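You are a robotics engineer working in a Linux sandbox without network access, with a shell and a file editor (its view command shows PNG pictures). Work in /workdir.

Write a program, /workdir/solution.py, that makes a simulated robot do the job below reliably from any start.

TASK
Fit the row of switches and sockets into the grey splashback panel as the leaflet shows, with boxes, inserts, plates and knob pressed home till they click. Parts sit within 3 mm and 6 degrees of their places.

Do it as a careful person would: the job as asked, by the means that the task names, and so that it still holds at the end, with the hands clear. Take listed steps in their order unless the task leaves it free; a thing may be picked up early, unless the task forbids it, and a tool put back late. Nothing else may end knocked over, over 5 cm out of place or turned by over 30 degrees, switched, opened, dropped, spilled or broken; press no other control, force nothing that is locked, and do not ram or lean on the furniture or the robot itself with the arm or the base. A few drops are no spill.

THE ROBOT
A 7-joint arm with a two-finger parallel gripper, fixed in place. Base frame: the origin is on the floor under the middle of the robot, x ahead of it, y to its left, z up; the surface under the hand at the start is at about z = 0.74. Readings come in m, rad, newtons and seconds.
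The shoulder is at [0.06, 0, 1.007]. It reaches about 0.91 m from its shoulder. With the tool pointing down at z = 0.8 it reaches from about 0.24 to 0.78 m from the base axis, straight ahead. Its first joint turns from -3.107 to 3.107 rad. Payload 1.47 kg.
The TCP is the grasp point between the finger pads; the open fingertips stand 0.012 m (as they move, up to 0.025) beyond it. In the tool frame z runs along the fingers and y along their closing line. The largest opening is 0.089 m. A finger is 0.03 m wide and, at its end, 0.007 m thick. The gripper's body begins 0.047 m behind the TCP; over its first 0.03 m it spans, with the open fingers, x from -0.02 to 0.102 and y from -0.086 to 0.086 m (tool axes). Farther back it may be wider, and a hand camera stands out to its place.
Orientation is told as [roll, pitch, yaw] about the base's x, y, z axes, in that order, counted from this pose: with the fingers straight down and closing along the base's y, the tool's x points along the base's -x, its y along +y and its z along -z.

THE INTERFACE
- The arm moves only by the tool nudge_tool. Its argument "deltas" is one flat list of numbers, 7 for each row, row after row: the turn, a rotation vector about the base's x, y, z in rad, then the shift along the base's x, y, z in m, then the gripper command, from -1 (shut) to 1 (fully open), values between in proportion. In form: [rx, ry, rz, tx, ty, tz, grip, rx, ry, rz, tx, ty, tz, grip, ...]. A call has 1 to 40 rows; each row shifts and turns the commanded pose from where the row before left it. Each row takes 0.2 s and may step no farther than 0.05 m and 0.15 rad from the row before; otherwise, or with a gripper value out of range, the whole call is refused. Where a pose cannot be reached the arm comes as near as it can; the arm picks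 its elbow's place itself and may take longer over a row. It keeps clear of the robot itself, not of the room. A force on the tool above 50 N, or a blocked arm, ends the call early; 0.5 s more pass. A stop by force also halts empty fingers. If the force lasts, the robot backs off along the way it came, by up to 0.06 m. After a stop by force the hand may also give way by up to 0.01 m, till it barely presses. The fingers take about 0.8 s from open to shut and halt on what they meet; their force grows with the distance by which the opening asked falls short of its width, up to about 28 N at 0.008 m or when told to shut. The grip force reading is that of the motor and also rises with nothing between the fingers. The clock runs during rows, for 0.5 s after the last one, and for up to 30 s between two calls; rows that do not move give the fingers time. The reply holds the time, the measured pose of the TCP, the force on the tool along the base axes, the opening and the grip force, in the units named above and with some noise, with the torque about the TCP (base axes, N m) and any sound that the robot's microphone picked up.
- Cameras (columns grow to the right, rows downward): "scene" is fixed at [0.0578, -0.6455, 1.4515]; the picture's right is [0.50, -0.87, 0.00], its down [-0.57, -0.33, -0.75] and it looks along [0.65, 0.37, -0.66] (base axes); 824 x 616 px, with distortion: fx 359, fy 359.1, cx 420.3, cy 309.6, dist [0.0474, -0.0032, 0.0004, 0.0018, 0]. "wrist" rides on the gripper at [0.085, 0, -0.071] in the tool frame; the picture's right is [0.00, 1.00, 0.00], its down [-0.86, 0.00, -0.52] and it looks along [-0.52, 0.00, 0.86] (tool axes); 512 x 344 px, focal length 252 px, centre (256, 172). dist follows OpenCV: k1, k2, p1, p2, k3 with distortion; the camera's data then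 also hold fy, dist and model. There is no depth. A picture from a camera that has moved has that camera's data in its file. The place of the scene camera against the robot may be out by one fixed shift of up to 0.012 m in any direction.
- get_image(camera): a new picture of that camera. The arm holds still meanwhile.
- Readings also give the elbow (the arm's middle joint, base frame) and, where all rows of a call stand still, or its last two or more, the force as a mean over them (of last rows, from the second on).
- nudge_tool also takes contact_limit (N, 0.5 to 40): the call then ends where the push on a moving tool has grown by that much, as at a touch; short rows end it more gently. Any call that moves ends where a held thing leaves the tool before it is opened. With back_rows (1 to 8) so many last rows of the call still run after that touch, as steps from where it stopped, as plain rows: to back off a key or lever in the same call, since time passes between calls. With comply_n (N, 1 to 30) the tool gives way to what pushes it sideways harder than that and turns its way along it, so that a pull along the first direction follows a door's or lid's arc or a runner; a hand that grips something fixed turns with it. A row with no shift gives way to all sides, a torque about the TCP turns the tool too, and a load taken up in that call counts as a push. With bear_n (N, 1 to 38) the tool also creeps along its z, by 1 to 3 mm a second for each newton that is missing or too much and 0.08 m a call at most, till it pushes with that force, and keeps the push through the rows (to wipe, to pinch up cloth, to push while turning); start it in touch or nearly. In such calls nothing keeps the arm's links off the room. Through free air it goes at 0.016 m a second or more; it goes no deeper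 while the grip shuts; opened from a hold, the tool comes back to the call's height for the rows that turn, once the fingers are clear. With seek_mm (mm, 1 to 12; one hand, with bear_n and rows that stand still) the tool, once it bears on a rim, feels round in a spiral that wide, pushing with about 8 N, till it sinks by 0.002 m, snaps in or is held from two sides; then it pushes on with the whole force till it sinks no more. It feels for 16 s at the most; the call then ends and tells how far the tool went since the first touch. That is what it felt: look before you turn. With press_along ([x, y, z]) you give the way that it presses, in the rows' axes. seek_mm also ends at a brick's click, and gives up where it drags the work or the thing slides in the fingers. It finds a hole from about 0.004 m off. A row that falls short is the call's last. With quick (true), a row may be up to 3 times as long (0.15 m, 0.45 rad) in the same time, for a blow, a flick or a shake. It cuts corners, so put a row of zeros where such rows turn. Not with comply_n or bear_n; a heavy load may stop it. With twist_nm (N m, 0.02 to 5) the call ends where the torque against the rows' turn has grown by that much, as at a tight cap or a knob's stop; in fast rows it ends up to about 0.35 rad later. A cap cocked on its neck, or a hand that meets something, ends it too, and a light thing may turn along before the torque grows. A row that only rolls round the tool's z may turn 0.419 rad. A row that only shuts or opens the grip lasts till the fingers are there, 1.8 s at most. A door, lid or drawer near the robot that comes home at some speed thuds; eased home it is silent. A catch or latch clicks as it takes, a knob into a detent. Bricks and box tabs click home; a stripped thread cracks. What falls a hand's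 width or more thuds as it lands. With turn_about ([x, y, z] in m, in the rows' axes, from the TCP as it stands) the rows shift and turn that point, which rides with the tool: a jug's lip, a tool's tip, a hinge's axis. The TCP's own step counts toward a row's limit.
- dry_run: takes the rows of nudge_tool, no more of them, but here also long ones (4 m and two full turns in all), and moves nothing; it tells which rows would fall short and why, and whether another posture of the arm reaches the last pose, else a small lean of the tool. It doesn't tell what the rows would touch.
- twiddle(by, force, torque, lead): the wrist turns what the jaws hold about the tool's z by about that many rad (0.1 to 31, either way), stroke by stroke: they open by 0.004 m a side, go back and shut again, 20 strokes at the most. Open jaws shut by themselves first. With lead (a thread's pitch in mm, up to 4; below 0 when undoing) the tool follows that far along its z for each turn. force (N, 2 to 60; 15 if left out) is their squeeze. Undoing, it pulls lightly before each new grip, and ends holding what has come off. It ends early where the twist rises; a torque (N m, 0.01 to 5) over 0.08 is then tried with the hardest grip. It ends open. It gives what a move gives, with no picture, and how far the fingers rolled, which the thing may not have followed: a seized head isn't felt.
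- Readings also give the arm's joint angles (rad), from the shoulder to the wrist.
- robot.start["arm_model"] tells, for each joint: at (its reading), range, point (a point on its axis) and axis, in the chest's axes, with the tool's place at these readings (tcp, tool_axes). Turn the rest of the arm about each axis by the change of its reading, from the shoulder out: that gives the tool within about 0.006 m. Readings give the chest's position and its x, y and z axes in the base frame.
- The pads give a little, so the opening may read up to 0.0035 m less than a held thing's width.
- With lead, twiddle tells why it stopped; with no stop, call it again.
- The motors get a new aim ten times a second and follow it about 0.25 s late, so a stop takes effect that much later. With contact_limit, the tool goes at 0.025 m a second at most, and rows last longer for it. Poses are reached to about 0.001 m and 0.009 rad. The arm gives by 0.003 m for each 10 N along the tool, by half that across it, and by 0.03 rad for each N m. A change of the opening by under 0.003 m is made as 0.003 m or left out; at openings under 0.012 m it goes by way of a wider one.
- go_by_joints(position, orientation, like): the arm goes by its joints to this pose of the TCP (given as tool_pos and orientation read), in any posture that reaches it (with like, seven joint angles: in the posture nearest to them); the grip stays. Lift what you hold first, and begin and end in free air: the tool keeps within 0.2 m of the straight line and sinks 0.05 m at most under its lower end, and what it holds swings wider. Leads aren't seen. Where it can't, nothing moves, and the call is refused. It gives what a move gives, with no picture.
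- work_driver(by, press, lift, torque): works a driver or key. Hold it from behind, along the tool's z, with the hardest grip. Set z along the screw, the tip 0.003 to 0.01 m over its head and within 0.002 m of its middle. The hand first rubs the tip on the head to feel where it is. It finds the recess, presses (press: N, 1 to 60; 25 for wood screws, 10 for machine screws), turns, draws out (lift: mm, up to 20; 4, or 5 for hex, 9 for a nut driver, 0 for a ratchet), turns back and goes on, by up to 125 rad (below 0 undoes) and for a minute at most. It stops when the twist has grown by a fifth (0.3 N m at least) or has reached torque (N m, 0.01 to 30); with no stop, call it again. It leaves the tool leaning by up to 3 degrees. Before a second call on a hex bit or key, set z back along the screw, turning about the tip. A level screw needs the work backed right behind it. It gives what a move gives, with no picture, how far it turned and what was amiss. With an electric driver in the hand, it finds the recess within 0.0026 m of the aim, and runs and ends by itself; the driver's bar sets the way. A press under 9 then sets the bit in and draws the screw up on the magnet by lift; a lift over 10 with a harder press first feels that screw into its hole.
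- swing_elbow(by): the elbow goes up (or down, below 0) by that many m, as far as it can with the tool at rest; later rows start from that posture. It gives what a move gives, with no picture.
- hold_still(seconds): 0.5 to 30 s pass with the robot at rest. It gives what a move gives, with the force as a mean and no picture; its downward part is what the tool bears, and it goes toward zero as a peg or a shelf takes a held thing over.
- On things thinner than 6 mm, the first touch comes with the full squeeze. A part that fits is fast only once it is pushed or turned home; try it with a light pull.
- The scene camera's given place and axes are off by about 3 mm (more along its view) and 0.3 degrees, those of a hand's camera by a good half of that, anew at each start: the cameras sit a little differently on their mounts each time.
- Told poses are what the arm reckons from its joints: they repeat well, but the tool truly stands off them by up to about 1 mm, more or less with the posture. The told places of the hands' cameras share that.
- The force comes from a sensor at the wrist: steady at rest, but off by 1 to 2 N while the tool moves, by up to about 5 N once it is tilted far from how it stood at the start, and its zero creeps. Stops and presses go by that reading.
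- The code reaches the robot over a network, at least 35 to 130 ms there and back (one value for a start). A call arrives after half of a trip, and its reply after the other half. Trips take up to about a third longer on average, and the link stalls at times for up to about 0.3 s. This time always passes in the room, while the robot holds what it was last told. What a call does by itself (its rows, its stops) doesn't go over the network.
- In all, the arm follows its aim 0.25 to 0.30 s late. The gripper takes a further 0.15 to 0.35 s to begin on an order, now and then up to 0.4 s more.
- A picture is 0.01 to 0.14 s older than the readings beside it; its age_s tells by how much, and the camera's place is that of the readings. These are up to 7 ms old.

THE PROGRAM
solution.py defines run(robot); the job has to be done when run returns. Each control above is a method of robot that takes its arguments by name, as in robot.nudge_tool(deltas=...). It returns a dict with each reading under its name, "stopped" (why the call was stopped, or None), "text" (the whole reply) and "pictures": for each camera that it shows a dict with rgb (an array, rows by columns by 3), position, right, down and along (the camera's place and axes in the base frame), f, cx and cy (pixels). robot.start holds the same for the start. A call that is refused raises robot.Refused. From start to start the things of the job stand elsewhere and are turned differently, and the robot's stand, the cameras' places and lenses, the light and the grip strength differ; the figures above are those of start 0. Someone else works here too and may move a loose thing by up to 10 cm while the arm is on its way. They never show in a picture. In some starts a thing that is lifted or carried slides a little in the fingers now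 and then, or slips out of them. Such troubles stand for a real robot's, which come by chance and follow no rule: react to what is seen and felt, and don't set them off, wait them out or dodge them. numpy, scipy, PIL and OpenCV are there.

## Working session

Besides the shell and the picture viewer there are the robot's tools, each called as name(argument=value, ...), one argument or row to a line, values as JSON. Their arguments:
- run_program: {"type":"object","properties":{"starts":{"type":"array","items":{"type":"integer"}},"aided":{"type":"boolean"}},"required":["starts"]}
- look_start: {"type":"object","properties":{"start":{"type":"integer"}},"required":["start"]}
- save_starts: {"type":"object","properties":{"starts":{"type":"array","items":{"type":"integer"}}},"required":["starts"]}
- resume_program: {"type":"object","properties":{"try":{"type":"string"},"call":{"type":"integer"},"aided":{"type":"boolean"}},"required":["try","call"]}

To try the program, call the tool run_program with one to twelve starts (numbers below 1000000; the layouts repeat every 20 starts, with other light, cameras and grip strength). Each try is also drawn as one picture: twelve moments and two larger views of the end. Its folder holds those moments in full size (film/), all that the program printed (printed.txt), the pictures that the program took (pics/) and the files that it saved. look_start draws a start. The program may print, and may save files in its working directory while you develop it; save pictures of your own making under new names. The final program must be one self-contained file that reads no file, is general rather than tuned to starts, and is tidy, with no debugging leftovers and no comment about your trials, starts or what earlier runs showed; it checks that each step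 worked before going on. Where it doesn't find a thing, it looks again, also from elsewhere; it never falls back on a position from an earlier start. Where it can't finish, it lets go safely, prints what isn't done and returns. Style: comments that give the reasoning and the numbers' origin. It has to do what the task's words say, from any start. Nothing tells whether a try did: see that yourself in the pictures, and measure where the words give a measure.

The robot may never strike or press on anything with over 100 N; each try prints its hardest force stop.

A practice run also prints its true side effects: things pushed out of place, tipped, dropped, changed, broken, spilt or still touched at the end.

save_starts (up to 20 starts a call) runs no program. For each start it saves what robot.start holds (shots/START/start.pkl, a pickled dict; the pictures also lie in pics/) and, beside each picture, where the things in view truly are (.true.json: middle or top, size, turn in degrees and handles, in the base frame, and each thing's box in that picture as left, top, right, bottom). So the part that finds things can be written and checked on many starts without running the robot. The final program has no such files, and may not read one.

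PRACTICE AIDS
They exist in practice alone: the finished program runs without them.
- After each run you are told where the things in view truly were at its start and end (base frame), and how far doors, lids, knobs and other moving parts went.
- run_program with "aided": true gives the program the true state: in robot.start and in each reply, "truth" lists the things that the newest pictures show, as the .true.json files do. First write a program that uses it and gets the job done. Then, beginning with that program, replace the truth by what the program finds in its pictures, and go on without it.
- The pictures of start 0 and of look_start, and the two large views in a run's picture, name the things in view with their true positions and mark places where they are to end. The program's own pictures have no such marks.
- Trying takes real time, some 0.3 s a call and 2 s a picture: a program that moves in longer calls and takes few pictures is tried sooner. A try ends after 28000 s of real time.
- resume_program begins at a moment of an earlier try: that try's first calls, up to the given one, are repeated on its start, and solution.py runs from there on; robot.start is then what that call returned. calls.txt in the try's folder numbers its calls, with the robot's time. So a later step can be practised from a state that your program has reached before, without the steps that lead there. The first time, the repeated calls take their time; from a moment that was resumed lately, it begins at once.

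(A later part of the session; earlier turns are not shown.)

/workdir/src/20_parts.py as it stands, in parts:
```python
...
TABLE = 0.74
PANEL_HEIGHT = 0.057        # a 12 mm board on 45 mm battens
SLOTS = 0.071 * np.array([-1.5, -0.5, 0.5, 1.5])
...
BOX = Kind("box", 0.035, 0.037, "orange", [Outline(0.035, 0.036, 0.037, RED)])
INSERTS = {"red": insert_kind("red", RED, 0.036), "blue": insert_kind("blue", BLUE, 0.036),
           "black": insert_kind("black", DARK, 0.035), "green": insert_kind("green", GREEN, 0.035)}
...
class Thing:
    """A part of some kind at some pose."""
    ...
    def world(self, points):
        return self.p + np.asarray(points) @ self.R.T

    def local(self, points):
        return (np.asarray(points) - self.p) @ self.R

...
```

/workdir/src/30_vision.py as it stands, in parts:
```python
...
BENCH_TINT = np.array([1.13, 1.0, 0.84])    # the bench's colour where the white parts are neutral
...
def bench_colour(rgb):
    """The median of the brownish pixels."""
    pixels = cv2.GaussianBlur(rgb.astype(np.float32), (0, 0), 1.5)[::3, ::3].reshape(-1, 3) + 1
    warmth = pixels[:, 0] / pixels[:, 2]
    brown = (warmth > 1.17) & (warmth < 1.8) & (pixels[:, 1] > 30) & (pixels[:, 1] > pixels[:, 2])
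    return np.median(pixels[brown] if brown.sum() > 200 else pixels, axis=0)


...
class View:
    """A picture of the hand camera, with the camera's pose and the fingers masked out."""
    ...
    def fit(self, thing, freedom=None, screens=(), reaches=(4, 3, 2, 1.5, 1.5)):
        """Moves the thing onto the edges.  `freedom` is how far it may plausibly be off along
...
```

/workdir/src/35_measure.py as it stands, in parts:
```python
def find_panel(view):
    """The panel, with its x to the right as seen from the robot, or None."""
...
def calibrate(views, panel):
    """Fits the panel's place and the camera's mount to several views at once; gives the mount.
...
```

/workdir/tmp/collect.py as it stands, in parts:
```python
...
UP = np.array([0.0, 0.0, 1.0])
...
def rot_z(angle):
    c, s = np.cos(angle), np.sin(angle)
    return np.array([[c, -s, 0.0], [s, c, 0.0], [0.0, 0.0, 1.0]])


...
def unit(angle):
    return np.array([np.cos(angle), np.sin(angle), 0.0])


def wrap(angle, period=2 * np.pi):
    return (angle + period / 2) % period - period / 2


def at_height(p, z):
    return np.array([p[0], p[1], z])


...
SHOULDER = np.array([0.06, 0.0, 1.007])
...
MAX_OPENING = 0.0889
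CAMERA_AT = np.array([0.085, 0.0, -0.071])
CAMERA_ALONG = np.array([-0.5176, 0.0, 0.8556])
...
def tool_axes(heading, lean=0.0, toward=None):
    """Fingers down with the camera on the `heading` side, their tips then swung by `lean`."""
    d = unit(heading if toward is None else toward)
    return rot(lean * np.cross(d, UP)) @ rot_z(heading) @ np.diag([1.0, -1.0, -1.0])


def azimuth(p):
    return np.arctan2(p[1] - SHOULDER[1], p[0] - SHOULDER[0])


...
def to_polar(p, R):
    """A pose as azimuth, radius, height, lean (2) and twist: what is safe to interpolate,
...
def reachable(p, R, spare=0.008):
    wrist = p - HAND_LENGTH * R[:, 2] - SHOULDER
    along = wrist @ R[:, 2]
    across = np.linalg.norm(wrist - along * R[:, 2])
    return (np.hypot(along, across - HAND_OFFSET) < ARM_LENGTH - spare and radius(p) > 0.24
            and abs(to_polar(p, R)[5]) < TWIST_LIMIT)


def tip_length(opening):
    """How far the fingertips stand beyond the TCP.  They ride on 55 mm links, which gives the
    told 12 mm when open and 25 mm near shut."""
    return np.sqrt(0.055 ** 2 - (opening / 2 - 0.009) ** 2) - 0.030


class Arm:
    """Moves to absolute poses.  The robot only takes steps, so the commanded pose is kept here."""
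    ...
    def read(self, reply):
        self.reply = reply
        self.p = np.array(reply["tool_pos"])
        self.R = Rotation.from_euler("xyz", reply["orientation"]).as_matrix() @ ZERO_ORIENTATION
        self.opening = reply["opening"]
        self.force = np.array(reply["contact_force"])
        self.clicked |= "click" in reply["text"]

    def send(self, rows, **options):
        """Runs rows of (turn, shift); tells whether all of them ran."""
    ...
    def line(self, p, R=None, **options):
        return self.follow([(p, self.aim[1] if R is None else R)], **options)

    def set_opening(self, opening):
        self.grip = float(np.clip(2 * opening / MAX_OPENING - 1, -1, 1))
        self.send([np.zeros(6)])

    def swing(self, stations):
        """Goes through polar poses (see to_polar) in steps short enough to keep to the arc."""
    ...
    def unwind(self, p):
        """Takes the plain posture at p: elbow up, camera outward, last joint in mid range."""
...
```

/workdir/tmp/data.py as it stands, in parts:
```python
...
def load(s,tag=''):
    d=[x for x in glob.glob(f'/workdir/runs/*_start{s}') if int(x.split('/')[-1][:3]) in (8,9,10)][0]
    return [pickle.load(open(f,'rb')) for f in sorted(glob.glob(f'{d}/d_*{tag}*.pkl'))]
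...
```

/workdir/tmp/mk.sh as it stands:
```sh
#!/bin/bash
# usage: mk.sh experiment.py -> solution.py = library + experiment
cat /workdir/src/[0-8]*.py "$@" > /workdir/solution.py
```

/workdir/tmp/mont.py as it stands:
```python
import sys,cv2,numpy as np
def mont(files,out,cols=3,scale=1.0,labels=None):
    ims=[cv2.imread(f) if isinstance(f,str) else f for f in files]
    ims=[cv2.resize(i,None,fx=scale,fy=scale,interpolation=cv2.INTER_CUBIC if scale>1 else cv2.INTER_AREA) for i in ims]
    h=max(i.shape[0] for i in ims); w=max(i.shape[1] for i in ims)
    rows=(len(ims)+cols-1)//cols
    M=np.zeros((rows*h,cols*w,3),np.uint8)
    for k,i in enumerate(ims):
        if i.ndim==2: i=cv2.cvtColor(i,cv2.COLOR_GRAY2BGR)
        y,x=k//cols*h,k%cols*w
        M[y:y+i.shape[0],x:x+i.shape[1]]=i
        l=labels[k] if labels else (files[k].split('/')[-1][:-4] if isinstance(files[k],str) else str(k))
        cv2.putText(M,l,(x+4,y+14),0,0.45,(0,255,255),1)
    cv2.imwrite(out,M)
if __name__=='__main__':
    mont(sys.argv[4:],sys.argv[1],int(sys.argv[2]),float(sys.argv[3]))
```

```bash
cd /workdir && cat > tmp/ex.py <<'EOF'
import pickle
np.set_printoptions(precision=1,suppress=True,linewidth=200)
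class X:
    def __init__(s,robot):
        s.robot=robot; s.a=a=Arm(robot); s.n=0; s.mount=np.zeros(6); s.gains=1.0
        s.T=robot.start['truth']
        fr=[t for t in s.T if t['name']=='cover frame'][0]
        h=wrap(np.radians(fr['yaw'])+np.pi/2-0.4,np.pi)+0.4
        c=np.array(fr['centre'])+0.125*unit(h)
        a.line(at_height(a.p,1.08))
        a.unwind(at_height(SHOULDER+0.45*unit(azimuth(a.p)),1.08))
        a.swing([np.array([azimuth(c),0.52,1.04,0,-0.5,0])]); v=s.look('survey')
        b=bench_colour(v.picture['rgb']); s.gains=BENCH_TINT/(b/b[1])
        s.panel=find_panel(s.look('survey')); c=s.panel.p; s.h=h=s.panel.yaw+np.pi/2; vs=[]
        for dh,lean,d in ((0,0.0,0.27),(1.57,0,0.27),(2.7,0,0.27),(-1.57,0,0.27),(0,0.35,0.25),(0,0,0.2)):
            R=tool_axes(h+dh,lean); p=at_height(c,0.797)-R@CAMERA_ALONG*d-R@CAMERA_AT
            if reachable(p,R): a.swing([to_polar(p,R)]); vs.append(s.look('cal'))
        s.mount=calibrate(vs,s.panel); print('mount',s.mount*1e3)
        a.set_opening(0)
        a.line(s.panel.world([0,-0.052,PANEL_HEIGHT+0.008+tip_length(0)]),tool_axes(h))
        a.line(a.aim[0]-0.015*UP,contact_limit=4)
        print('touch z',(a.p[2]-tip_length(0))*1e3,a.force)
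        a.line(a.aim[0]+0.06*UP)
    def look(s,tag):
        r=s.robot.get_image(camera='wrist'); s.n+=1; a=s.a
        pickle.dump(dict(pic=r['pictures']['wrist'],truth=r.get('truth'),reply={k:v for k,v in a.reply.items() if k not in('truth','pictures')},tag=tag,mount=s.mount,gains=s.gains,panel=(s.panel.p,s.panel.R) if hasattr(s,'panel') else None),open(f'd_{s.n:02d}_{tag}.pkl','wb'))
        s.last=r.get('truth')
        return View(r['pictures']['wrist'],(a.p,a.R),a.opening,s.gains,s.mount)
    def go(s,p,R):
        a=s.a; b=to_polar(*a.aim); e=to_polar(p,R); b1=b.copy(); e1=e.copy(); b1[2]=e1[2]=0.92
        a.swing([b1,e1,e])
    def pick(s,t,width,tipz,headings,op=None,shift=np.zeros(3)):
        a=s.a; p=at_height(t['centre'],TABLE)
        s.go(at_height(p,0.87),tool_axes(min(headings,key=lambda h:abs(wrap(h-azimuth(p)))))); R=a.aim[1]
        s.look('hover'); u=min([u for u in s.last if u['name']==t['name']],key=lambda u:np.linalg.norm(u['centre']-p)); p=at_height(u['centre'],TABLE)
        a.set_opening(op or min(width+0.014,MAX_OPENING))
        a.line(at_height(p+shift,0.87)); a.line(p+shift+(tipz+tip_length(width))*UP,step=0.02)
        if a.reply['stopped']: print('STOP',a.reply['stopped'])
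        a.set_opening(0); print('grip',t['name'],'%.1f'%(a.opening*1e3),a.reply['finger_force'],a.force)
        rel=a.R.T@(p-a.p),a.R.T@rot_z(np.radians(u['yaw']))
        a.line(at_height(a.aim[0],0.88))
        return rel
    def report(s,name,x,tag):
        s.look(tag); g=s.panel.world([x,0,0.05])
        c=[u for u in s.last if u['name']==name]
        if not c: print('  not seen'); return
        u=min(c,key=lambda u:np.linalg.norm(u['centre']-g))
        print('  ',tag,name,(s.panel.local(u['centre'])-[x,0,0])*1e3,'yaw %.0f'%np.degrees(wrap(np.radians(u['yaw'])-s.panel.yaw)),'tilt',u['tilt'],u['foot_top_z'])
    def say(s,tag):
        a=s.a; q=s.panel.local(a.p)*1e3
        snd=[l for l in a.reply['text'].split('\n') if any(w in l for w in ('click','thud','crack','sound','seek','felt'))]
        print('  ',tag,q,'tip %.1f'%(q[2]-tip_length(max(a.opening,0))*1e3),'F',a.force,a.reply['stopped'],snd)
    def place(s,kind,name,rel,x,zfoot,zstart,width,ins_tip):
        a=s.a; R=tool_axes(s.h)
        th=Thing(kind,a.p+a.R@rel[0],a.R@rel[1])
        goal=s.panel.world([x,0,zstart+0.012]); 
        s.go(goal-R@rel[0],R)
        v=s.look('hand'); th=Thing(kind,a.p+a.R@rel[0],a.R@rel[1]); p0=th.p.copy()
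        v.fit(th,(0.002,0.002,0.001,0.02,0.02,0 if kind.round else 0.03),reaches=(8,5,3,2,1.5,1.5))
        print('  inhand shift',(s.panel.R.T@(th.p-p0))*1e3,'tilt',s.panel.R.T@th.R[:,2]*1e3,'match %.2f'%th.match,'yaw %.1f'%np.degrees(wrap(th.yaw-s.panel.yaw,np.pi/2)))
        off=a.R.T@(th.p-a.p)
        if not kind.round: R=rot_z(-wrap(th.yaw-s.panel.yaw,np.pi/2))@a.R
        tgt=s.panel.world([x,0,zstart+0.002])-R@off
        a.line(tgt,R)
        for i in range(3):
            e=tgt-a.p
            if np.linalg.norm(e[:2])<0.0003: break
            a.line(a.aim[0]+at_height(e,0))
        s.say('settled'); print('     err',(tgt-a.p)*1e3)
        depth=min(zstart+0.002-zfoot+0.002, a.p[2]-tip_length(width)-TABLE-ins_tip)
        a.line(a.aim[0]-depth*UP,contact_limit=6,step=0.003); s.say('down')
    def press(s,x,ztop,op,forces=(5,10,15,20,25,30,35)):
        a=s.a; R=tool_axes(s.h)
        a.line(s.panel.world([x,0,0.125]),R); a.set_opening(op)
        a.line(s.panel.world([x,0,ztop+0.012+tip_length(op)]))
        a.line(a.aim[0]-0.05*UP,contact_limit=3); s.say('touch'); a.clicked=False
        for f in forces:
            a.send([np.zeros(6)]*4,bear_n=f); s.say('bear %d'%f)
            if a.clicked: break
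        a.line(at_height(a.p,0.87))
EOF
cat > tmp/e2.py <<'EOF'
def run(robot):
    s=X(robot); a=s.a
    boxes=[t for t in s.T if t['name']=='flush box']
    for t,x in zip(boxes[:2],SLOTS):
        rel=s.pick(t,0.07,0.025,[azimuth(t['centre'])])
        s.place(BOX,'flush box',rel,x,0.021,0.057,0.07,0.059)
        a.set_opening(0.08); a.line(a.aim[0]+0.04*UP); s.report('flush box',x,'released')
        s.press(x,0.045,0); s.report('flush box',x,'pressed')
    for n,k,x in (('red light switch insert','red',SLOTS[0]),('blue dimmer insert','blue',SLOTS[1])):
        t=[t for t in s.T if t['name']==n][0]; y=np.radians(t['yaw'])
        rel=s.pick(t,0.0415,0.0275,[y+np.pi/2,y-np.pi/2])
        s.place(INSERTS[k],n,rel,x,0.03,0.058,0.0415,0.055)
        a.set_opening(0.05); a.line(a.aim[0]+0.04*UP); s.report(n,x,'released')
        s.press(x,0.075,0.024); s.report(n,x,'pressed')
EOF
tmp/mk.sh tmp/ex.py tmp/e2.py
```

```text
(no output)
```

run_program(
  starts=[112],
  aided=true,
)

```text
start 112: the program ran to its end; ended at 185 s after 138 calls; force stops 1, the hardest at 50 N; side effects: none; picture: runs/012_start112/film.png
truly, at the start (base frame, m): cover frame middle [0.285, 0.247, 0.746], turned -38.0 degrees; flush box middle [0.111, 0.377, 0.758], turned -135.0 degrees; flush box middle [0.216, 0.526, 0.758], turned 107.0 degrees; flush box middle [0.332, 0.578, 0.758], turned 110.0 degrees; flush box middle [0.141, 0.657, 0.758], turned 44.0 degrees; red light switch insert middle [0.455, 0.085, 0.758], turned -170.0 degrees; blue dimmer insert middle [0.649, 0.052, 0.766], turned 18.0 degrees; black socket insert middle [0.633, 0.223, 0.758], turned -79.0 degrees; green aerial insert middle [0.734, 0.172, 0.758], turned 128.0 degrees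; rocker plate middle [0.525, 0.181, 0.748], turned 45.0 degrees; dimmer plate middle [-0.074, 0.615, 0.746], turned -43.0 degrees; socket plate middle [0.524, 0.436, 0.748], turned 173.0 degrees; aerial plate middle [0.037, 0.526, 0.748], turned -156.0 degrees; dimmer knob middle [0.613, -0.049, 0.747], turned 97.0 degrees
truly, at the end (base frame, m): cover frame middle [0.285, 0.247, 0.746], turned -38.0 degrees; flush box middle [0.305, 0.427, 0.78], turned -177.0 degrees; flush box middle [0.355, 0.377, 0.78], turned 80.0 degrees; flush box middle [0.332, 0.578, 0.758], turned 110.0 degrees; flush box middle [0.141, 0.657, 0.758], turned 44.0 degrees; red light switch insert middle [0.305, 0.427, 0.793], turned 136.0 degrees; blue dimmer insert middle [0.355, 0.377, 0.801], turned 135.0 degrees; black socket insert middle [0.633, 0.223, 0.758], turned -79.0 degrees; green aerial insert middle [0.734, 0.172, 0.758], turned 128.0 degrees; rocker plate middle [0.525, 0.181, 0.748], turned 45.0 degrees; dimmer plate middle [-0.074, 0.615, 0.746], turned -43.0 degrees; socket plate middle [0.524, 0.436, 0.748], turned 173.0 degrees; aerial plate middle [0.037, 0.526, 0.748], turned -156.0 degrees; dimmer knob middle [0.613, -0.049, 0.747], turned 97.0 degrees; leaflet middle [0.552, 0.646, 0.873], turned -47.0 degrees
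-0.1] tilt [   7.3   -4.2 1000. ] match 0.62 yaw -0.8
   settled [-106.5   -1.3  109. ] tip 85.3 F [ 0.1 -0.5 -0.6] None []
     err [0.9 0.7 1. ]
   down [-106.2   -0.4   86.6] tip 62.9 F [0.5 0.3 0.6] stopped in row 10: the force on the tool changed by as much as was asked; the commanded pose now lies on the row's line, as far along as the tool got []
   released red light switch insert [ 1.   0.3 54. ] yaw -179 tilt 0 [0.776, 0.812]
   touch [-106.6   -0.4   97.7] tip 72.8 F [ 0.1 -0.4  0.9] stopped in row 1: the force on the tool changed by as much as was asked; the commanded pose now lies on the row's line, as far along as the tool got []
   bear 5 [-106.8   -0.1   97.6] tip 72.7 F [-0.8 -1.7  5.8] None []
   bear 10 [-106.8   -0.1   97.5] tip 72.6 F [-2.  -3.4 10.2] None []
   bear 15 [-107.1    0.2   97.3] tip 72.4 F [-3.4 -6.2 15.9] None []
   bear 20 [-106.8   -0.5   96.2] tip 71.3 F [-5.3 -8.5 19.8] None []
   bear 25 [-106.8    0.2   96.3] tip 71.3 F [ -5.8 -10.7  24.3] None []
   bear 30 [-106.7    0.1   96.3] tip 71.3 F [ -7.8 -12.4  30.6] None []
   bear 35 [-107.     0.3   95.8] tip 70.8 F [ -7.4 -13.   34.7] None []
   pressed red light switch insert [ 0.3 -0.4 53. ] yaw -179 tilt 0 [0.775, 0.811]
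grip blue dimmer insert 42.0 27.6 [ 0.4  0.2 -0.1]
  inhand shift [ 0.4 -0.4 -0.9] tilt [-19.8 -14.5 999.7] match 0.65 yaw -0.4
   settled [-36.2  -0.1 111.8] tip 88.1 F [ 0.4 -0.1 -0.7] None []
     err [ 0.1 -0.2  0.4]
   down [-36.   -0.2  87.7] tip 64.0 F [ 0.3 -0.2  0.9] stopped in row 10: the force on the tool changed by as much as was asked; the commanded pose now lies on the row's line, as far along as the tool got []
   released blue dimmer insert [ 0.  -0.4 62. ] yaw -180 tilt 0 [0.776, 0.828]
   touch [-35.6   0.1  97.5] tip 72.6 F [ 0.2 -0.3  0.7] stopped in row 1: the force on the tool changed by as much as was asked; the commanded pose now lies on the row's line, as far along as the tool got []
   bear 5 [-35.4   0.4  97.4] tip 72.5 F [-1.1 -2.1  5.9] None []
   bear 10 [-35.4   0.6  97.3] tip 72.4 F [-2.3 -3.7 10. ] None []
   bear 15 [-35.5   0.8  97.2] tip 72.3 F [-4.3 -5.9 15.8] None []
   bear 20 [-35.3   0.6  97.1] tip 72.2 F [-5.2 -6.3 19.5] None []
   bear 25 [-36.6   0.6  95.9] tip 71.0 F [-8.3 -8.1 24.4] None []
   bear 30 [-37.5   1.1  96.4] tip 71.4 F [-9.6 -9.4 31.9] None []
   bear 35 [-37.1   1.4  95.9] tip 70.9 F [-11.2 -10.8  35.7] None []
   pressed blue dimmer insert [ 0.  -0.4 61. ] yaw -180 tilt 0 [0.775, 0.827]
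```

```bash
cd /workdir && head -60 runs/012_start112/printed.txt | cut -c1-170; grep -i -n "click\|sound\|heard" runs/012_start112/calls.txt | head; head -c 600 runs/012_start112/calls.txt
cat > tmp/show.py <<'EOF'
import pickle,glob,sys,numpy as np,cv2
sys.path.insert(0,'/workdir/tmp')
from mont import mont
d=glob.glob(f'/workdir/runs/{sys.argv[1]}*')[0]
fs=[f for f in sorted(glob.glob(d+'/d_*.pkl')) if any(t in f.split('/')[-1] for t in sys.argv[4:])]
mont([pickle.load(open(f,'rb'))['pic']['rgb'][:,:,::-1].copy() for f in fs],'/workdir/tmp/a.png',int(sys.argv[2]),float(sys.argv[3]),[f.split('/')[-1][2:-4] for f in fs])
EOF
python3 tmp/show.py 012 3 1.1 hand released pressed
```

```text
mount [-1.   0.7 -0.4 -0.9 -0.5 -0.6]
touch z 797.2413601349979 [-0.1  0.2  0.8]
grip flush box 69.2 27.8 [0.1 0.4 0.2]
  inhand shift [-0.2 -0.6 -0.1] tilt [  -4.8   -2.4 1000. ] match 0.86 yaw -37.6
   settled [-106.5    0.7  102.6] tip 83.7 F [-0.2  0.2  0.1] None []
     err [-0.2 -0.  -0.1]
   down [-106.3    0.4   77.6] tip 58.7 F [ 0.1  0.4 -0.1] None []
   released flush box [ 0.3 -0.4 42. ] yaw -133 tilt 0 [0.763, 0.8]
   touch [-106.4    0.5   50.6] tip 26.3 F [-0.5  0.   0.9] stopped in row 2: the force on the tool changed by as much as was asked; the commanded pose now lies on the ro
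   bear 5 [-106.4    0.5   50.4] tip 26.1 F [-1.4 -1.3  5.8] None []
   bear 10 [-106.5    0.7   50.2] tip 25.9 F [-2.6 -2.5 11.5] None []
   bear 15 [-106.7    0.8   50.1] tip 25.8 F [-3.6 -4.4 15.7] None []
   bear 20 [-106.5   -0.1   48.7] tip 24.4 F [-5.6 -8.  21.3] None []
   bear 25 [-106.6   -0.1   48.6] tip 24.3 F [ -6.2 -10.4  25.2] None []
   bear 30 [-106.7   -0.1   48.6] tip 24.3 F [ -7.6 -12.5  29.5] None []
   bear 35 [-106.7   -0.1   48.5] tip 24.2 F [ -8.6 -15.2  35.5] None []
   pressed flush box [ 0.3 -0.4 40. ] yaw -133 tilt 0 [0.762, 0.799]
grip flush box 69.2 27.8 [0.  0.3 0.7]
  inhand shift [-0.5 -0.6  0.1] tilt [   1.5    7.4 1000. ] match 0.86 yaw 33.8
   settled [-35.9  -0.4  76.7] tip 58.1 F [ -7.5 -10.5  24.6] None []
     err [ 0.2 -0.1  7. ]
   down [-35.9  -0.4  76.6] tip 58.0 F [ -7.5 -10.5  25. ] None []
   released flush box [ 0.  -0.4 42. ] yaw 125 tilt 0 [0.763, 0.8]
   touch [-36.   -0.5  50.5] tip 26.2 F [ 0.  -0.1  1. ] stopped in row 1: the force on the tool changed by as much as was asked; the commanded pose now lies on the row's
   bear 5 [-35.8  -0.4  50.4] tip 26.1 F [-1.  -0.5  4.6] None []
   bear 10 [-35.9  -0.4  50.2] tip 25.9 F [-2.9 -2.9 10.5] None []
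   bear 15 [-35.9  -0.4  50. ] tip 25.7 F [-4.2 -3.8 16.2] None []
   bear 20 [-35.7  -0.3  49.9] tip 25.6 F [-5.6 -5.4 20.2] None []
   bear 25 [-35.8  -0.9  48.8] tip 24.5 F [-7.3 -7.6 23.8] None []
   bear 30 [-35.8  -0.9  48.7] tip 24.4 F [ -8.7 -10.9  29.7] None []
   bear 35 [-35.9  -0.8  48.6] tip 24.3 F [-10.7 -13.5  36. ] None []
   pressed flush box [ 0.  -0.4 40. ] yaw 125 tilt 0 [0.762, 0.799]
STOP stopped in row 4: the force on the tool passed its limit at 50 N (the readings are from after the stop); the commanded pose is now the measured one
grip red light switch insert 42.0 27.5 [-1.2 -0.9  7.4]
  inhand shift [ 2.  -0.6 -0.1] tilt [   7.3   -4.2 1000. ] match 0.62 yaw -0.8
   settled [-106.5   -1.3  109. ] tip 85.3 F [ 0.1 -0.5 -0.6] None []
     err [0.9 0.7 1. ]
   down [-106.2   -0.4   86.6] tip 62.9 F [0.5 0.3 0.6] stopped in row 10: the force on the tool changed by as much as was asked; the commanded pose now lies on the row's
   released red light switch insert [ 1.   0.3 54. ] yaw -179 tilt 0 [0.776, 0.812]
   touch [-106.6   -0.4   97.7] tip 72.8 F [ 0.1 -0.4  0.9] stopped in row 1: the force on the tool changed by as much as was asked; the commanded pose now lies on the ro
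   bear 5 [-106.8   -0.1   97.6] tip 72.7 F [-0.8 -1.7  5.8] None []
   bear 10 [-106.8   -0.1   97.5] tip 72.6 F [-2.  -3.4 10.2] None []
   bear 15 [-107.1    0.2   97.3] tip 72.4 F [-3.4 -6.2 15.9] None []
   bear 20 [-106.8   -0.5   96.2] tip 71.3 F [-5.3 -8.5 19.8] None []
   bear 25 [-106.8    0.2   96.3] tip 71.3 F [ -5.8 -10.7  24.3] None []
   bear 30 [-106.7    0.1   96.3] tip 71.3 F [ -7.8 -12.4  30.6] None []
   bear 35 [-107.     0.3   95.8] tip 70.8 F [ -7.4 -13.   34.7] None []
   pressed red light switch insert [ 0.3 -0.4 53. ] yaw -179 tilt 0 [0.775, 0.811]
grip blue dimmer insert 42.0 27.6 [ 0.4  0.2 -0.1]
  inhand shift [ 0.4 -0.4 -0.9] tilt [-19.8 -14.5 999.7] match 0.65 yaw -0.4
   settled [-36.2  -0.1 111.8] tip 88.1 F [ 0.4 -0.1 -0.7] None []
     err [ 0.1 -0.2  0.4]
   down [-36.   -0.2  87.7] tip 64.0 F [ 0.3 -0.2  0.9] stopped in row 10: the force on the tool changed by as much as was asked; the commanded pose now lies on the row's
   released blue dimmer insert [ 0.  -0.4 62. ] yaw -180 tilt 0 [0.776, 0.828]
   touch [-35.6   0.1  97.5] tip 72.6 F [ 0.2 -0.3  0.7] stopped in row 1: the force on the tool changed by as much as was asked; the commanded pose now lies on the row's
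   bear 5 [-35.4   0.4  97.4] tip 72.5 F [-1.1 -2.1  5.9] None []
   bear 10 [-35.4   0.6  97.3] tip 72.4 F [-2.3 -3.7 10. ] None []
   bear 15 [-35.5   0.8  97.2] tip 72.3 F [-4.3 -5.9 15.8] None []
   bear 20 [-35.3   0.6  97.1] tip 72.2 F [-5.2 -6.3 19.5] None []
   bear 25 [-36.6   0.6  95.9] tip 71.0 F [-8.3 -8.1 24.4] None []
1 0.8 s nudge_tool
2 4.0 s go_by_joints
3 6.1 s nudge_tool
4 6.2 s get_image
5 6.3 s get_image
6 8.7 s nudge_tool
7 8.8 s get_image
8 12.0 s nudge_tool
9 12.1 s get_image
10 14.5 s nudge_tool
11 14.5 s get_image
12 21.8 s nudge_tool
13 21.8 s get_image
14 25.4 s nudge_tool
15 25.5 s get_image
16 26.7 s nudge_tool
17 26.8 s get_image
18 28.7 s nudge_tool
19 29.9 s nudge_tool
20 31.2 s nudge_tool
21 32.2 s nudge_tool
22 35.0 s nudge_tool
23 35.1 s get_image
24 36.9 s nudge_tool
25 37.7 s nudge_tool
26 39.3 s nudge_tool
27 41.2 s nudge_tool
28 42.5 s nudge_tool
29 45.3 s nudge_tool
30 45.4 s get_
```

View /workdir/tmp/a.png

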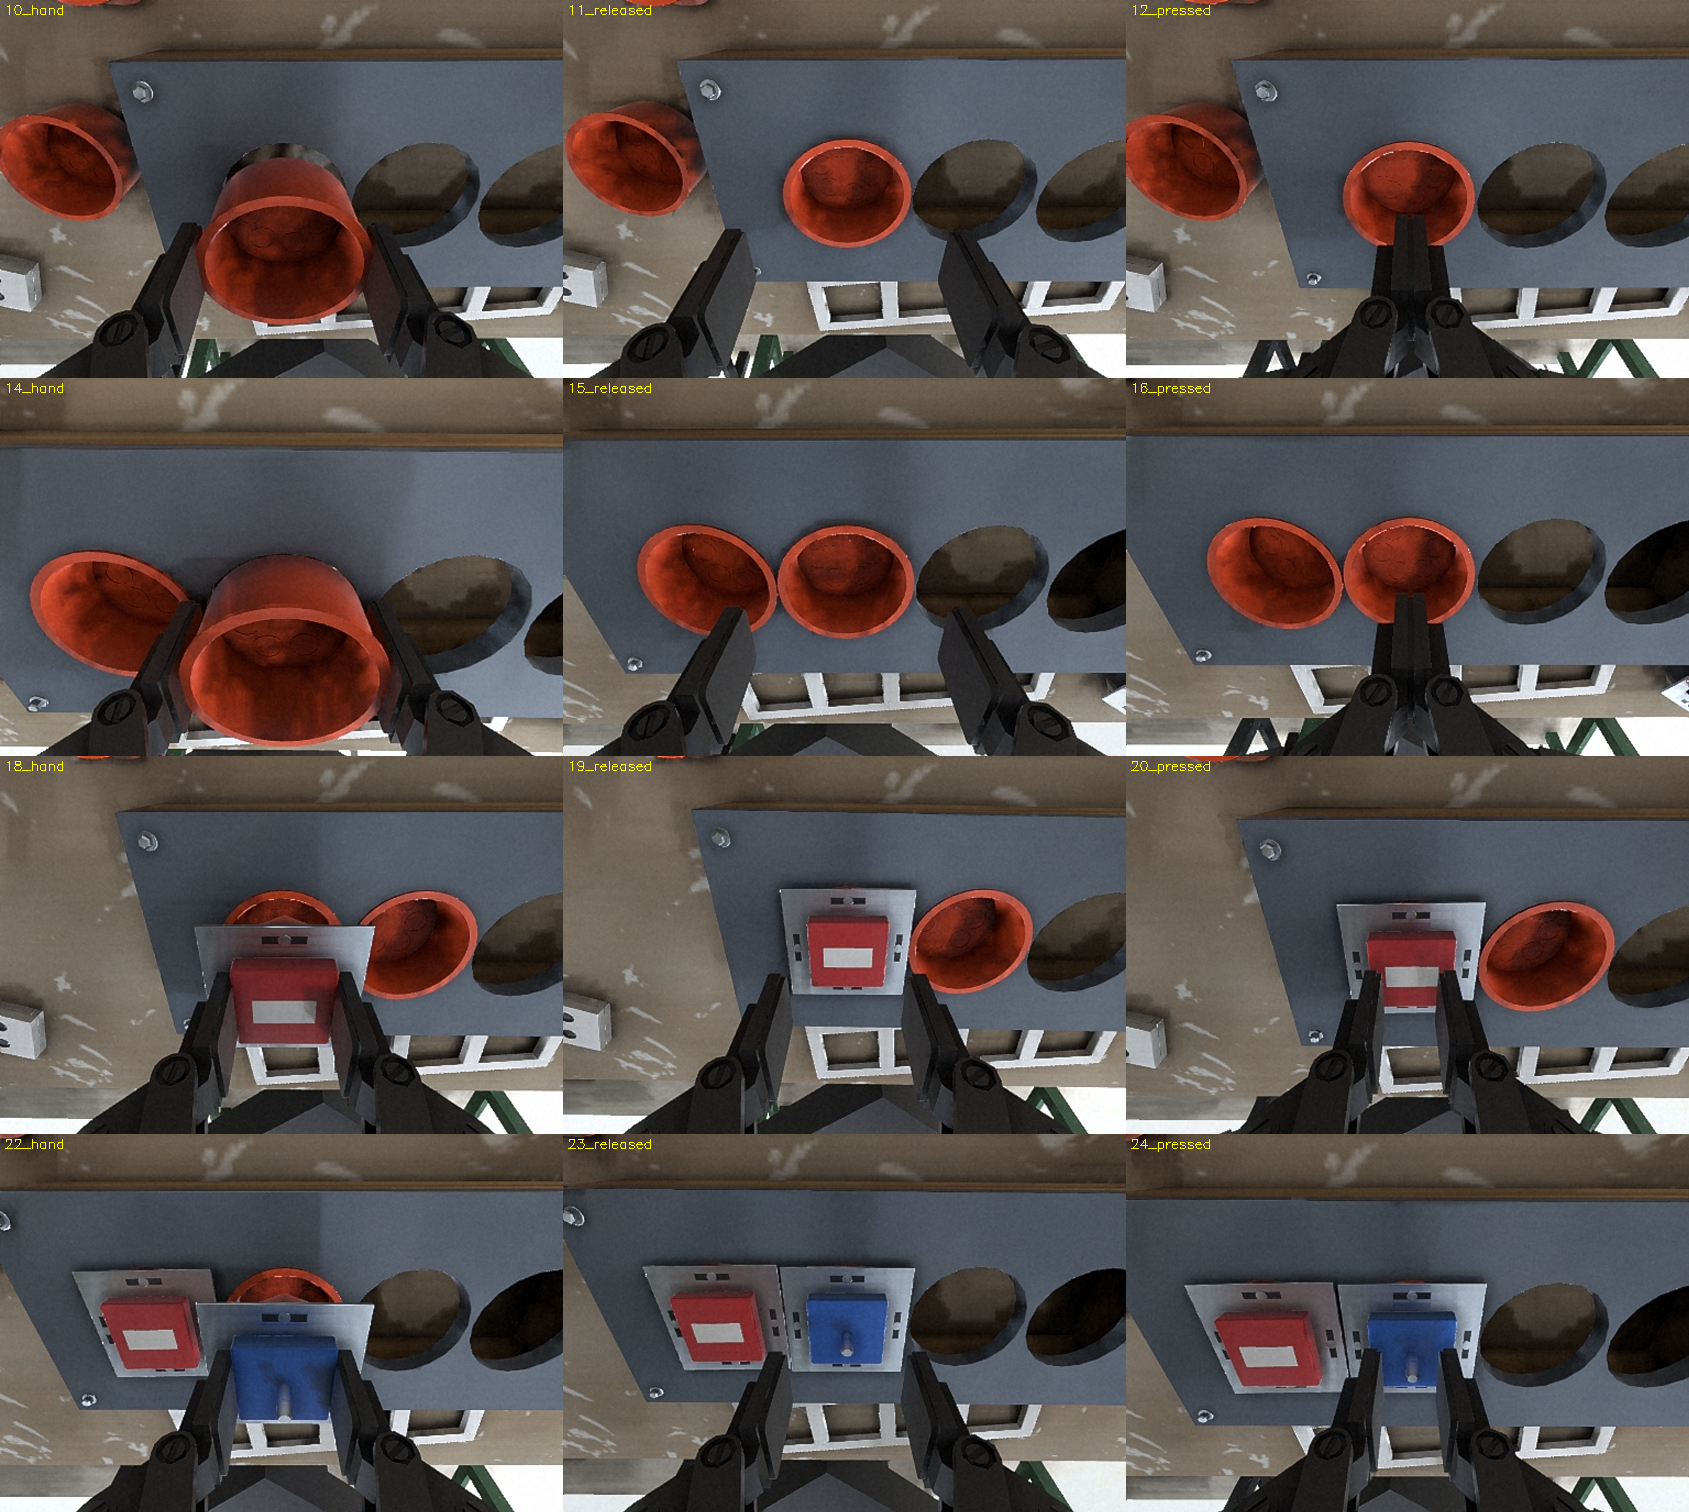

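```bash
cd /workdir && python3 - <<'EOF'
p='tmp/ex.py'; s=open(p).read()
s=s.replace("""        snd=[l for l in a.reply['text'].split('\\n') if any(w in l for w in ('click','thud','crack','sound','seek','felt'))]
""","""        snd={k:v for k,v in a.reply.items() if k not in ('stopped','text','t','tool_pos','orientation','contact_force','wrist_torque','opening','finger_force','joint angles','elbow','mean force','truth','pictures','chest position','chest axes')}
        if s.verbose: print(a.reply['text'])
""").replace("a.reply['stopped'],snd)","(a.reply['stopped'] or '')[:17],snd)").replace("class X:","class X:\n    verbose=False")
s=s.replace("""        a.line(at_height(a.p,0.87))
""","""        a.aim=a.p,a.aim[1]; a.line(a.aim[0]+0.04*UP); a.aim=a.p,a.aim[1]; a.line(at_height(a.p,0.87))
""")
s=s.replace("forces=(5,10,15,20,25,30,35)","forces=(10,15,20,25,30)")
s=s.replace("            if a.clicked: break\n","            if a.clicked or (f>10 and z-a.p[2]>0.0008): break\n            z=a.p[2]\n")
open(p,'w').write(s)
EOF
cat > tmp/e2.py <<'EOF'
def run(robot):
    s=X(robot); a=s.a
    boxes=[t for t in s.T if t['name']=='flush box']
    for t,x in zip(boxes,SLOTS):
        rel=s.pick(t,0.07,0.025,[azimuth(t['centre'])])
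        s.place(BOX,'flush box',rel,x,0.021,0.057,0.07,0.060)
        a.set_opening(0.08); a.line(a.aim[0]+0.04*UP)
        s.verbose=x==SLOTS[0]
        s.press(x,0.025,0); s.verbose=False; s.report('flush box',x,'pressed')
    for n,x in zip(('red light switch insert','blue dimmer insert','black socket insert','green aerial insert'),SLOTS):
        t=[t for t in s.T if t['name']==n][0]; y=np.radians(t['yaw'])
        rel=s.pick(t,0.0415,0.0275,[y+np.pi/2,y-np.pi/2])
        s.place(INSERTS[n.split()[0]],n,rel,x,0.03,0.058,0.0415,0.055)
        a.set_opening(0.05); a.line(a.aim[0]+0.04*UP); s.report(n,x,'released')
        s.press(x,0.073,0.024); s.report(n,x,'pressed')
    pickle.dump((s.mount,s.gains,s.panel.p,s.panel.R,s.T),open('state.pkl','wb'))
EOF
tmp/mk.sh tmp/ex.py tmp/e2.py
```

```text
(no output)
```

run_program(
  starts=[112],
  aided=true,
)

```text
start 112: the program ran to its end; ended at 303 s after 233 calls; force stops 0; side effects: none; picture: runs/013_start112/film.png
truly, at the start (base frame, m): cover frame middle [0.285, 0.247, 0.746], turned -38.0 degrees; flush box middle [0.111, 0.377, 0.758], turned -135.0 degrees; flush box middle [0.216, 0.526, 0.758], turned 107.0 degrees; flush box middle [0.332, 0.578, 0.758], turned 110.0 degrees; flush box middle [0.141, 0.657, 0.758], turned 44.0 degrees; red light switch insert middle [0.455, 0.085, 0.758], turned -170.0 degrees; blue dimmer insert middle [0.649, 0.052, 0.766], turned 18.0 degrees; black socket insert middle [0.633, 0.223, 0.758], turned -79.0 degrees; green aerial insert middle [0.734, 0.172, 0.758], turned 128.0 degrees; rocker plate middle [0.525, 0.181, 0.748], turned 45.0 degrees; dimmer plate middle [-0.074, 0.615, 0.746], turned -43.0 degrees; socket plate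 middle [0.524, 0.436, 0.748], turned 173.0 degrees; aerial plate middle [0.037, 0.526, 0.748], turned -156.0 degrees; dimmer knob middle [0.613, -0.049, 0.747], turned 97.0 degrees
truly, at the end (base frame, m): cover frame middle [0.285, 0.247, 0.746], turned -38.0 degrees; flush box middle [0.355, 0.377, 0.78], turned 79.0 degrees; flush box middle [0.406, 0.327, 0.78], turned 90.0 degrees; flush box middle [0.456, 0.277, 0.78], turned 4.0 degrees; red light switch insert middle [0.305, 0.427, 0.793], turned 135.0 degrees; blue dimmer insert middle [0.355, 0.377, 0.801], turned 135.0 degrees; black socket insert middle [0.406, 0.327, 0.793], turned -44.0 degrees; green aerial insert middle [0.456, 0.277, 0.793], turned 136.0 degrees; rocker plate middle [0.525, 0.181, 0.748], turned 45.0 degrees; dimmer plate middle [-0.074, 0.615, 0.746], turned -43.0 degrees; socket plate middle [0.524, 0.436, 0.748], turned 173.0 degrees; aerial plate middle [0.037, 0.526, 0.748], turned -156.0 degrees; dimmer knob middle [0.613, -0.049, 0.747], turned 97.0 degrees; leaflet middle [0.552, 0.646, 0.873], turned -47.0 degrees
35.7  1.3 87.8] tip 64.1 F [-0.6  0.3  0.9] stopped in row 10 {"joints allow a turn about the tool's z of": [3.142, -3.665], 'stopped in row 10': "the force on the tool changed by as much as was asked; the commanded pose now lies on the row's line, as far along as the tool got"}
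   released black socket insert [ 0.4  0.5 54. ] yaw 1 tilt 0 [0.776, 0.812]
   touch [35.8  0.5 97.8] tip 72.9 F [-0.6 -0.2  1.7] stopped in row 1: {"joints allow a turn about the tool's z of": [3.142, -3.665], 'stopped in row 1': "the force on the tool changed by as much as was asked; the commanded pose now lies on the row's line, as far along as the tool got"}
   bear 10 [35.8  0.5 97.6] tip 72.7 F [-1.1 -1.   9.3]  {"joints allow a turn about the tool's z of": [3.142, -3.665]}
   bear 15 [35.8  0.8 97.5] tip 72.6 F [-3.1 -2.9 15.1]  {"joints allow a turn about the tool's z of": [3.142, -3.665]}
   bear 20 [35.8  0.2 96.2] tip 71.3 F [-6.5 -6.  19.1]  {"joints allow a turn about the tool's z of": [3.142, -3.665], 'heard': 'snap'}
   pressed black socket insert [ 0.4  0.5 53. ] yaw 1 tilt 0 [0.775, 0.811]
grip green aerial insert 42.0 27.6 [0.5 0.6 0.1]
  inhand shift [-0.4 -0.9 -0.1] tilt [ 17.3  -3.6 999.8] match 0.75 yaw -1.0
   settled [106.5   0.3 110.8] tip 87.1 F [ 0.   0.4 -0.6]  {"joints allow a turn about the tool's z of": [3.316, -3.491]}
     err [ 1.  -0.1  0.4]
   down [106.6   0.7  87.3] tip 63.6 F [-0.4 -0.4  0.8] stopped in row 11 {"joints allow a turn about the tool's z of": [3.316, -3.491], 'stopped in row 11': "the force on the tool changed by as much as was asked; the commanded pose now lies on the row's line, as far along as the tool got"}
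   released green aerial insert [ 0.1  0.6 54. ] yaw -179 tilt 0 [0.776, 0.812]
   touch [106.4   0.4  97.3] tip 72.4 F [0.  0.3 1.2] stopped in row 1: {"joints allow a turn about the tool's z of": [3.316, -3.491], 'stopped in row 1': "the force on the tool changed by as much as was asked; the commanded pose now lies on the row's line, as far along as the tool got"}
   bear 10 [106.6   0.9  97.1] tip 72.2 F [-3.3 -0.8 11.6]  {"joints allow a turn about the tool's z of": [3.316, -3.491]}
   bear 15 [106.8   1.   97.2] tip 72.3 F [-4.8 -1.8 15.4]  {"joints allow a turn about the tool's z of": [3.316, -3.491]}
   bear 20 [106.5   0.3  96.3] tip 71.4 F [-6.7 -4.3 20. ]  {"joints allow a turn about the tool's z of": [3.316, -3.491], 'heard': 'snap'}
   pressed green aerial insert [ 0.1  0.6 53. ] yaw -179 tilt 0 [0.775, 0.811]
```

```bash
cd /workdir && sed -n 1,75p runs/013_start112/printed.txt | cut -c1-220; tail -1 runs/013_start112/calls.txt
```

```text
mount [-1.   0.7 -0.4 -0.7 -0.3 -0.4]
touch z 797.141360134998 [-0.1 -0.3  0.6]
grip flush box 69.2 27.8 [0.4 0.  0.1]
  inhand shift [-0.2 -1.  -1.1] tilt [  -5.9   -6.  1000. ] match 0.89 yaw -37.4
   settled [-107.3    1.2  103.5] tip 84.6 F [-0.3  0.4  0. ]  {"joints allow a turn about the tool's z of": [2.793, -4.014]}
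     err [ 0.4 -0.2  0.2]
   down [-107.2    0.7   97.3] tip 78.4 F [-0.2  0.1 -0.4] stopped in row 4: {"joints allow a turn about the tool's z of": [2.793, -4.014], 'stopped in row 4': "the force on the tool changed by as much as was asked; the 
t: 57.5
tool_pos: [0.3064, 0.4282, 0.7907]
orientation: [0.002, 0.0, -2.36]
contact_force: [-0.2, 0.7, 1.1]
wrist_torque: [0.0, -0.01, 0.01]
opening: 0.0
finger_force: 21.9
joint angles: [0.792, 0.363, 0.26, 2.142, -0.154, 0.654, 0.377]
elbow: [0.157, 0.1171, 1.2631]
joints allow a turn about the tool's z of: [3.316, -4.014]
chest position: [-0.0, -0.0, 1.0069]
chest axes: [[1.0, 0.0, 0.0], [0.0, 1.0, 0.0], [0.0, 0.0, 1.0]]
stopped in row 1: the force on the tool changed by as much as was asked; the commanded pose now lies on the row's line, as far along as the tool got
   touch [-106.1    1.4   50.7] tip 26.4 F [-0.2  0.7  1.1] stopped in row 1: {"joints allow a turn about the tool's z of": [3.316, -4.014], 'stopped in row 1': "the force on the tool changed by as much as was asked; the
t: 58.9
tool_pos: [0.3064, 0.4288, 0.7901]
orientation: [0.002, 0.002, -2.362]
contact_force: [-0.7, -1.8, 9.5]
mean force: [-0.97, -1.89, 8.6]
wrist_torque: [-0.12, 0.01, 0.01]
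opening: 0.0
finger_force: 22.2
joint angles: [0.794, 0.365, 0.258, 2.142, -0.157, 0.651, 0.38]
elbow: [0.1571, 0.1183, 1.2629]
joints allow a turn about the tool's z of: [3.316, -4.014]
chest position: [-0.0001, -0.0002, 1.0069]
chest axes: [[1.0, 0.0, 0.0001], [0.0, 1.0, 0.0002], [-0.0001, -0.0002, 1.0]]
   bear 10 [-106.5    1.9   50.1] tip 25.8 F [-0.7 -1.8  9.5]  {"joints allow a turn about the tool's z of": [3.316, -4.014]}
t: 60.3
tool_pos: [0.3065, 0.4289, 0.7899]
orientation: [0.002, 0.001, -2.36]
contact_force: [-3.1, -4.4, 15.7]
mean force: [-2.73, -3.87, 14.62]
wrist_torque: [-0.14, 0.05, 0.01]
opening: 0.0
finger_force: 21.9
joint angles: [0.794, 0.367, 0.258, 2.14, -0.157, 0.653, 0.38]
elbow: [0.157, 0.118, 1.2621]
joints allow a turn about the tool's z of: [3.316, -4.014]
chest position: [-0.0002, -0.0003, 1.0069]
chest axes: [[1.0, 0.0, 0.0002], [0.0, 1.0, 0.0003], [-0.0002, -0.0003, 1.0]]
   bear 15 [-106.5    2.    49.9] tip 25.6 F [-3.1 -4.4 15.7]  {"joints allow a turn about the tool's z of": [3.316, -4.014]}
t: 61.6
tool_pos: [0.3063, 0.4285, 0.789]
orientation: [0.003, 0.0, -2.362]
contact_force: [-3.9, -7.7, 20.8]
mean force: [-3.33, -6.44, 19.12]
wrist_torque: [-0.24, 0.09, 0.03]
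opening: 0.0
finger_force: 22.0
joint angles: [0.796, 0.368, 0.258, 2.14, -0.159, 0.651, 0.384]
elbow: [0.157, 0.119, 1.2621]
joints allow a turn about the tool's z of: [3.316, -4.014]
chest position: [-0.0003, -0.0004, 1.0069]
chest axes: [[1.0, 0.0, 0.0003], [0.0, 1.0, 0.0005], [-0.0003, -0.0005, 1.0]]
heard: snap
   bear 20 [-106.3    1.6   49. ] tip 24.7 F [-3.9 -7.7 20.8]  {"joints allow a turn about the tool's z of": [3.316, -4.014], 'heard': 'snap'}
   pressed flush box [ 0.3 -0.4 40. ] yaw -135 tilt 0 [0.762, 0.799]
grip flush box 69.6 28.2 [-0.2  0.4  0.2]
  inhand shift [-0.1  0.1 -0.3] tilt [  4.5 -10.8 999.9] match 0.78 yaw 33.6
   settled [-35.1  -0.1 104.1] tip 85.5 F [-0.2  0.  -0.4]  {"joints allow a turn about the tool's z of": [2.967, -3.316]}
     err [-0.5  0.1 -0.7]
   down [-35.3  -0.2  78.6] tip 60.0 F [ 0.1  0.  -0.1]  {"joints allow a turn about the tool's z of": [2.967, -3.84]}
   touch [-35.2   0.1  50.7] tip 26.4 F [ 0.1 -0.3  0.9] stopped in row 1: {"joints allow a turn about the tool's z of": [3.491, -3.84], 'stopped in row 1': "the force on the tool changed by as much as was asked; the com
   bear 10 [-35.3   0.6  50.4] tip 26.1 F [-2.9 -4.2 10.9]  {"joints allow a turn about the tool's z of": [3.491, -3.84]}
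   bear 15 [-35.3   0.6  50.3] tip 26.0 F [-4.3 -5.8 15.1]  {"joints allow a turn about the tool's z of": [3.491, -3.84]}
   bear 20 [-35.6   0.8  49.7] tip 25.4 F [-5.6 -7.7 19.6]  {"joints allow a turn about the tool's z of": [3.491, -3.84]}
   bear 25 [-35.6   0.8  49.6] tip 25.3 F [ -7.5 -10.3  25.4]  {"joints allow a turn about the tool's z of": [3.491, -3.84]}
233 302.7 s get_image
```

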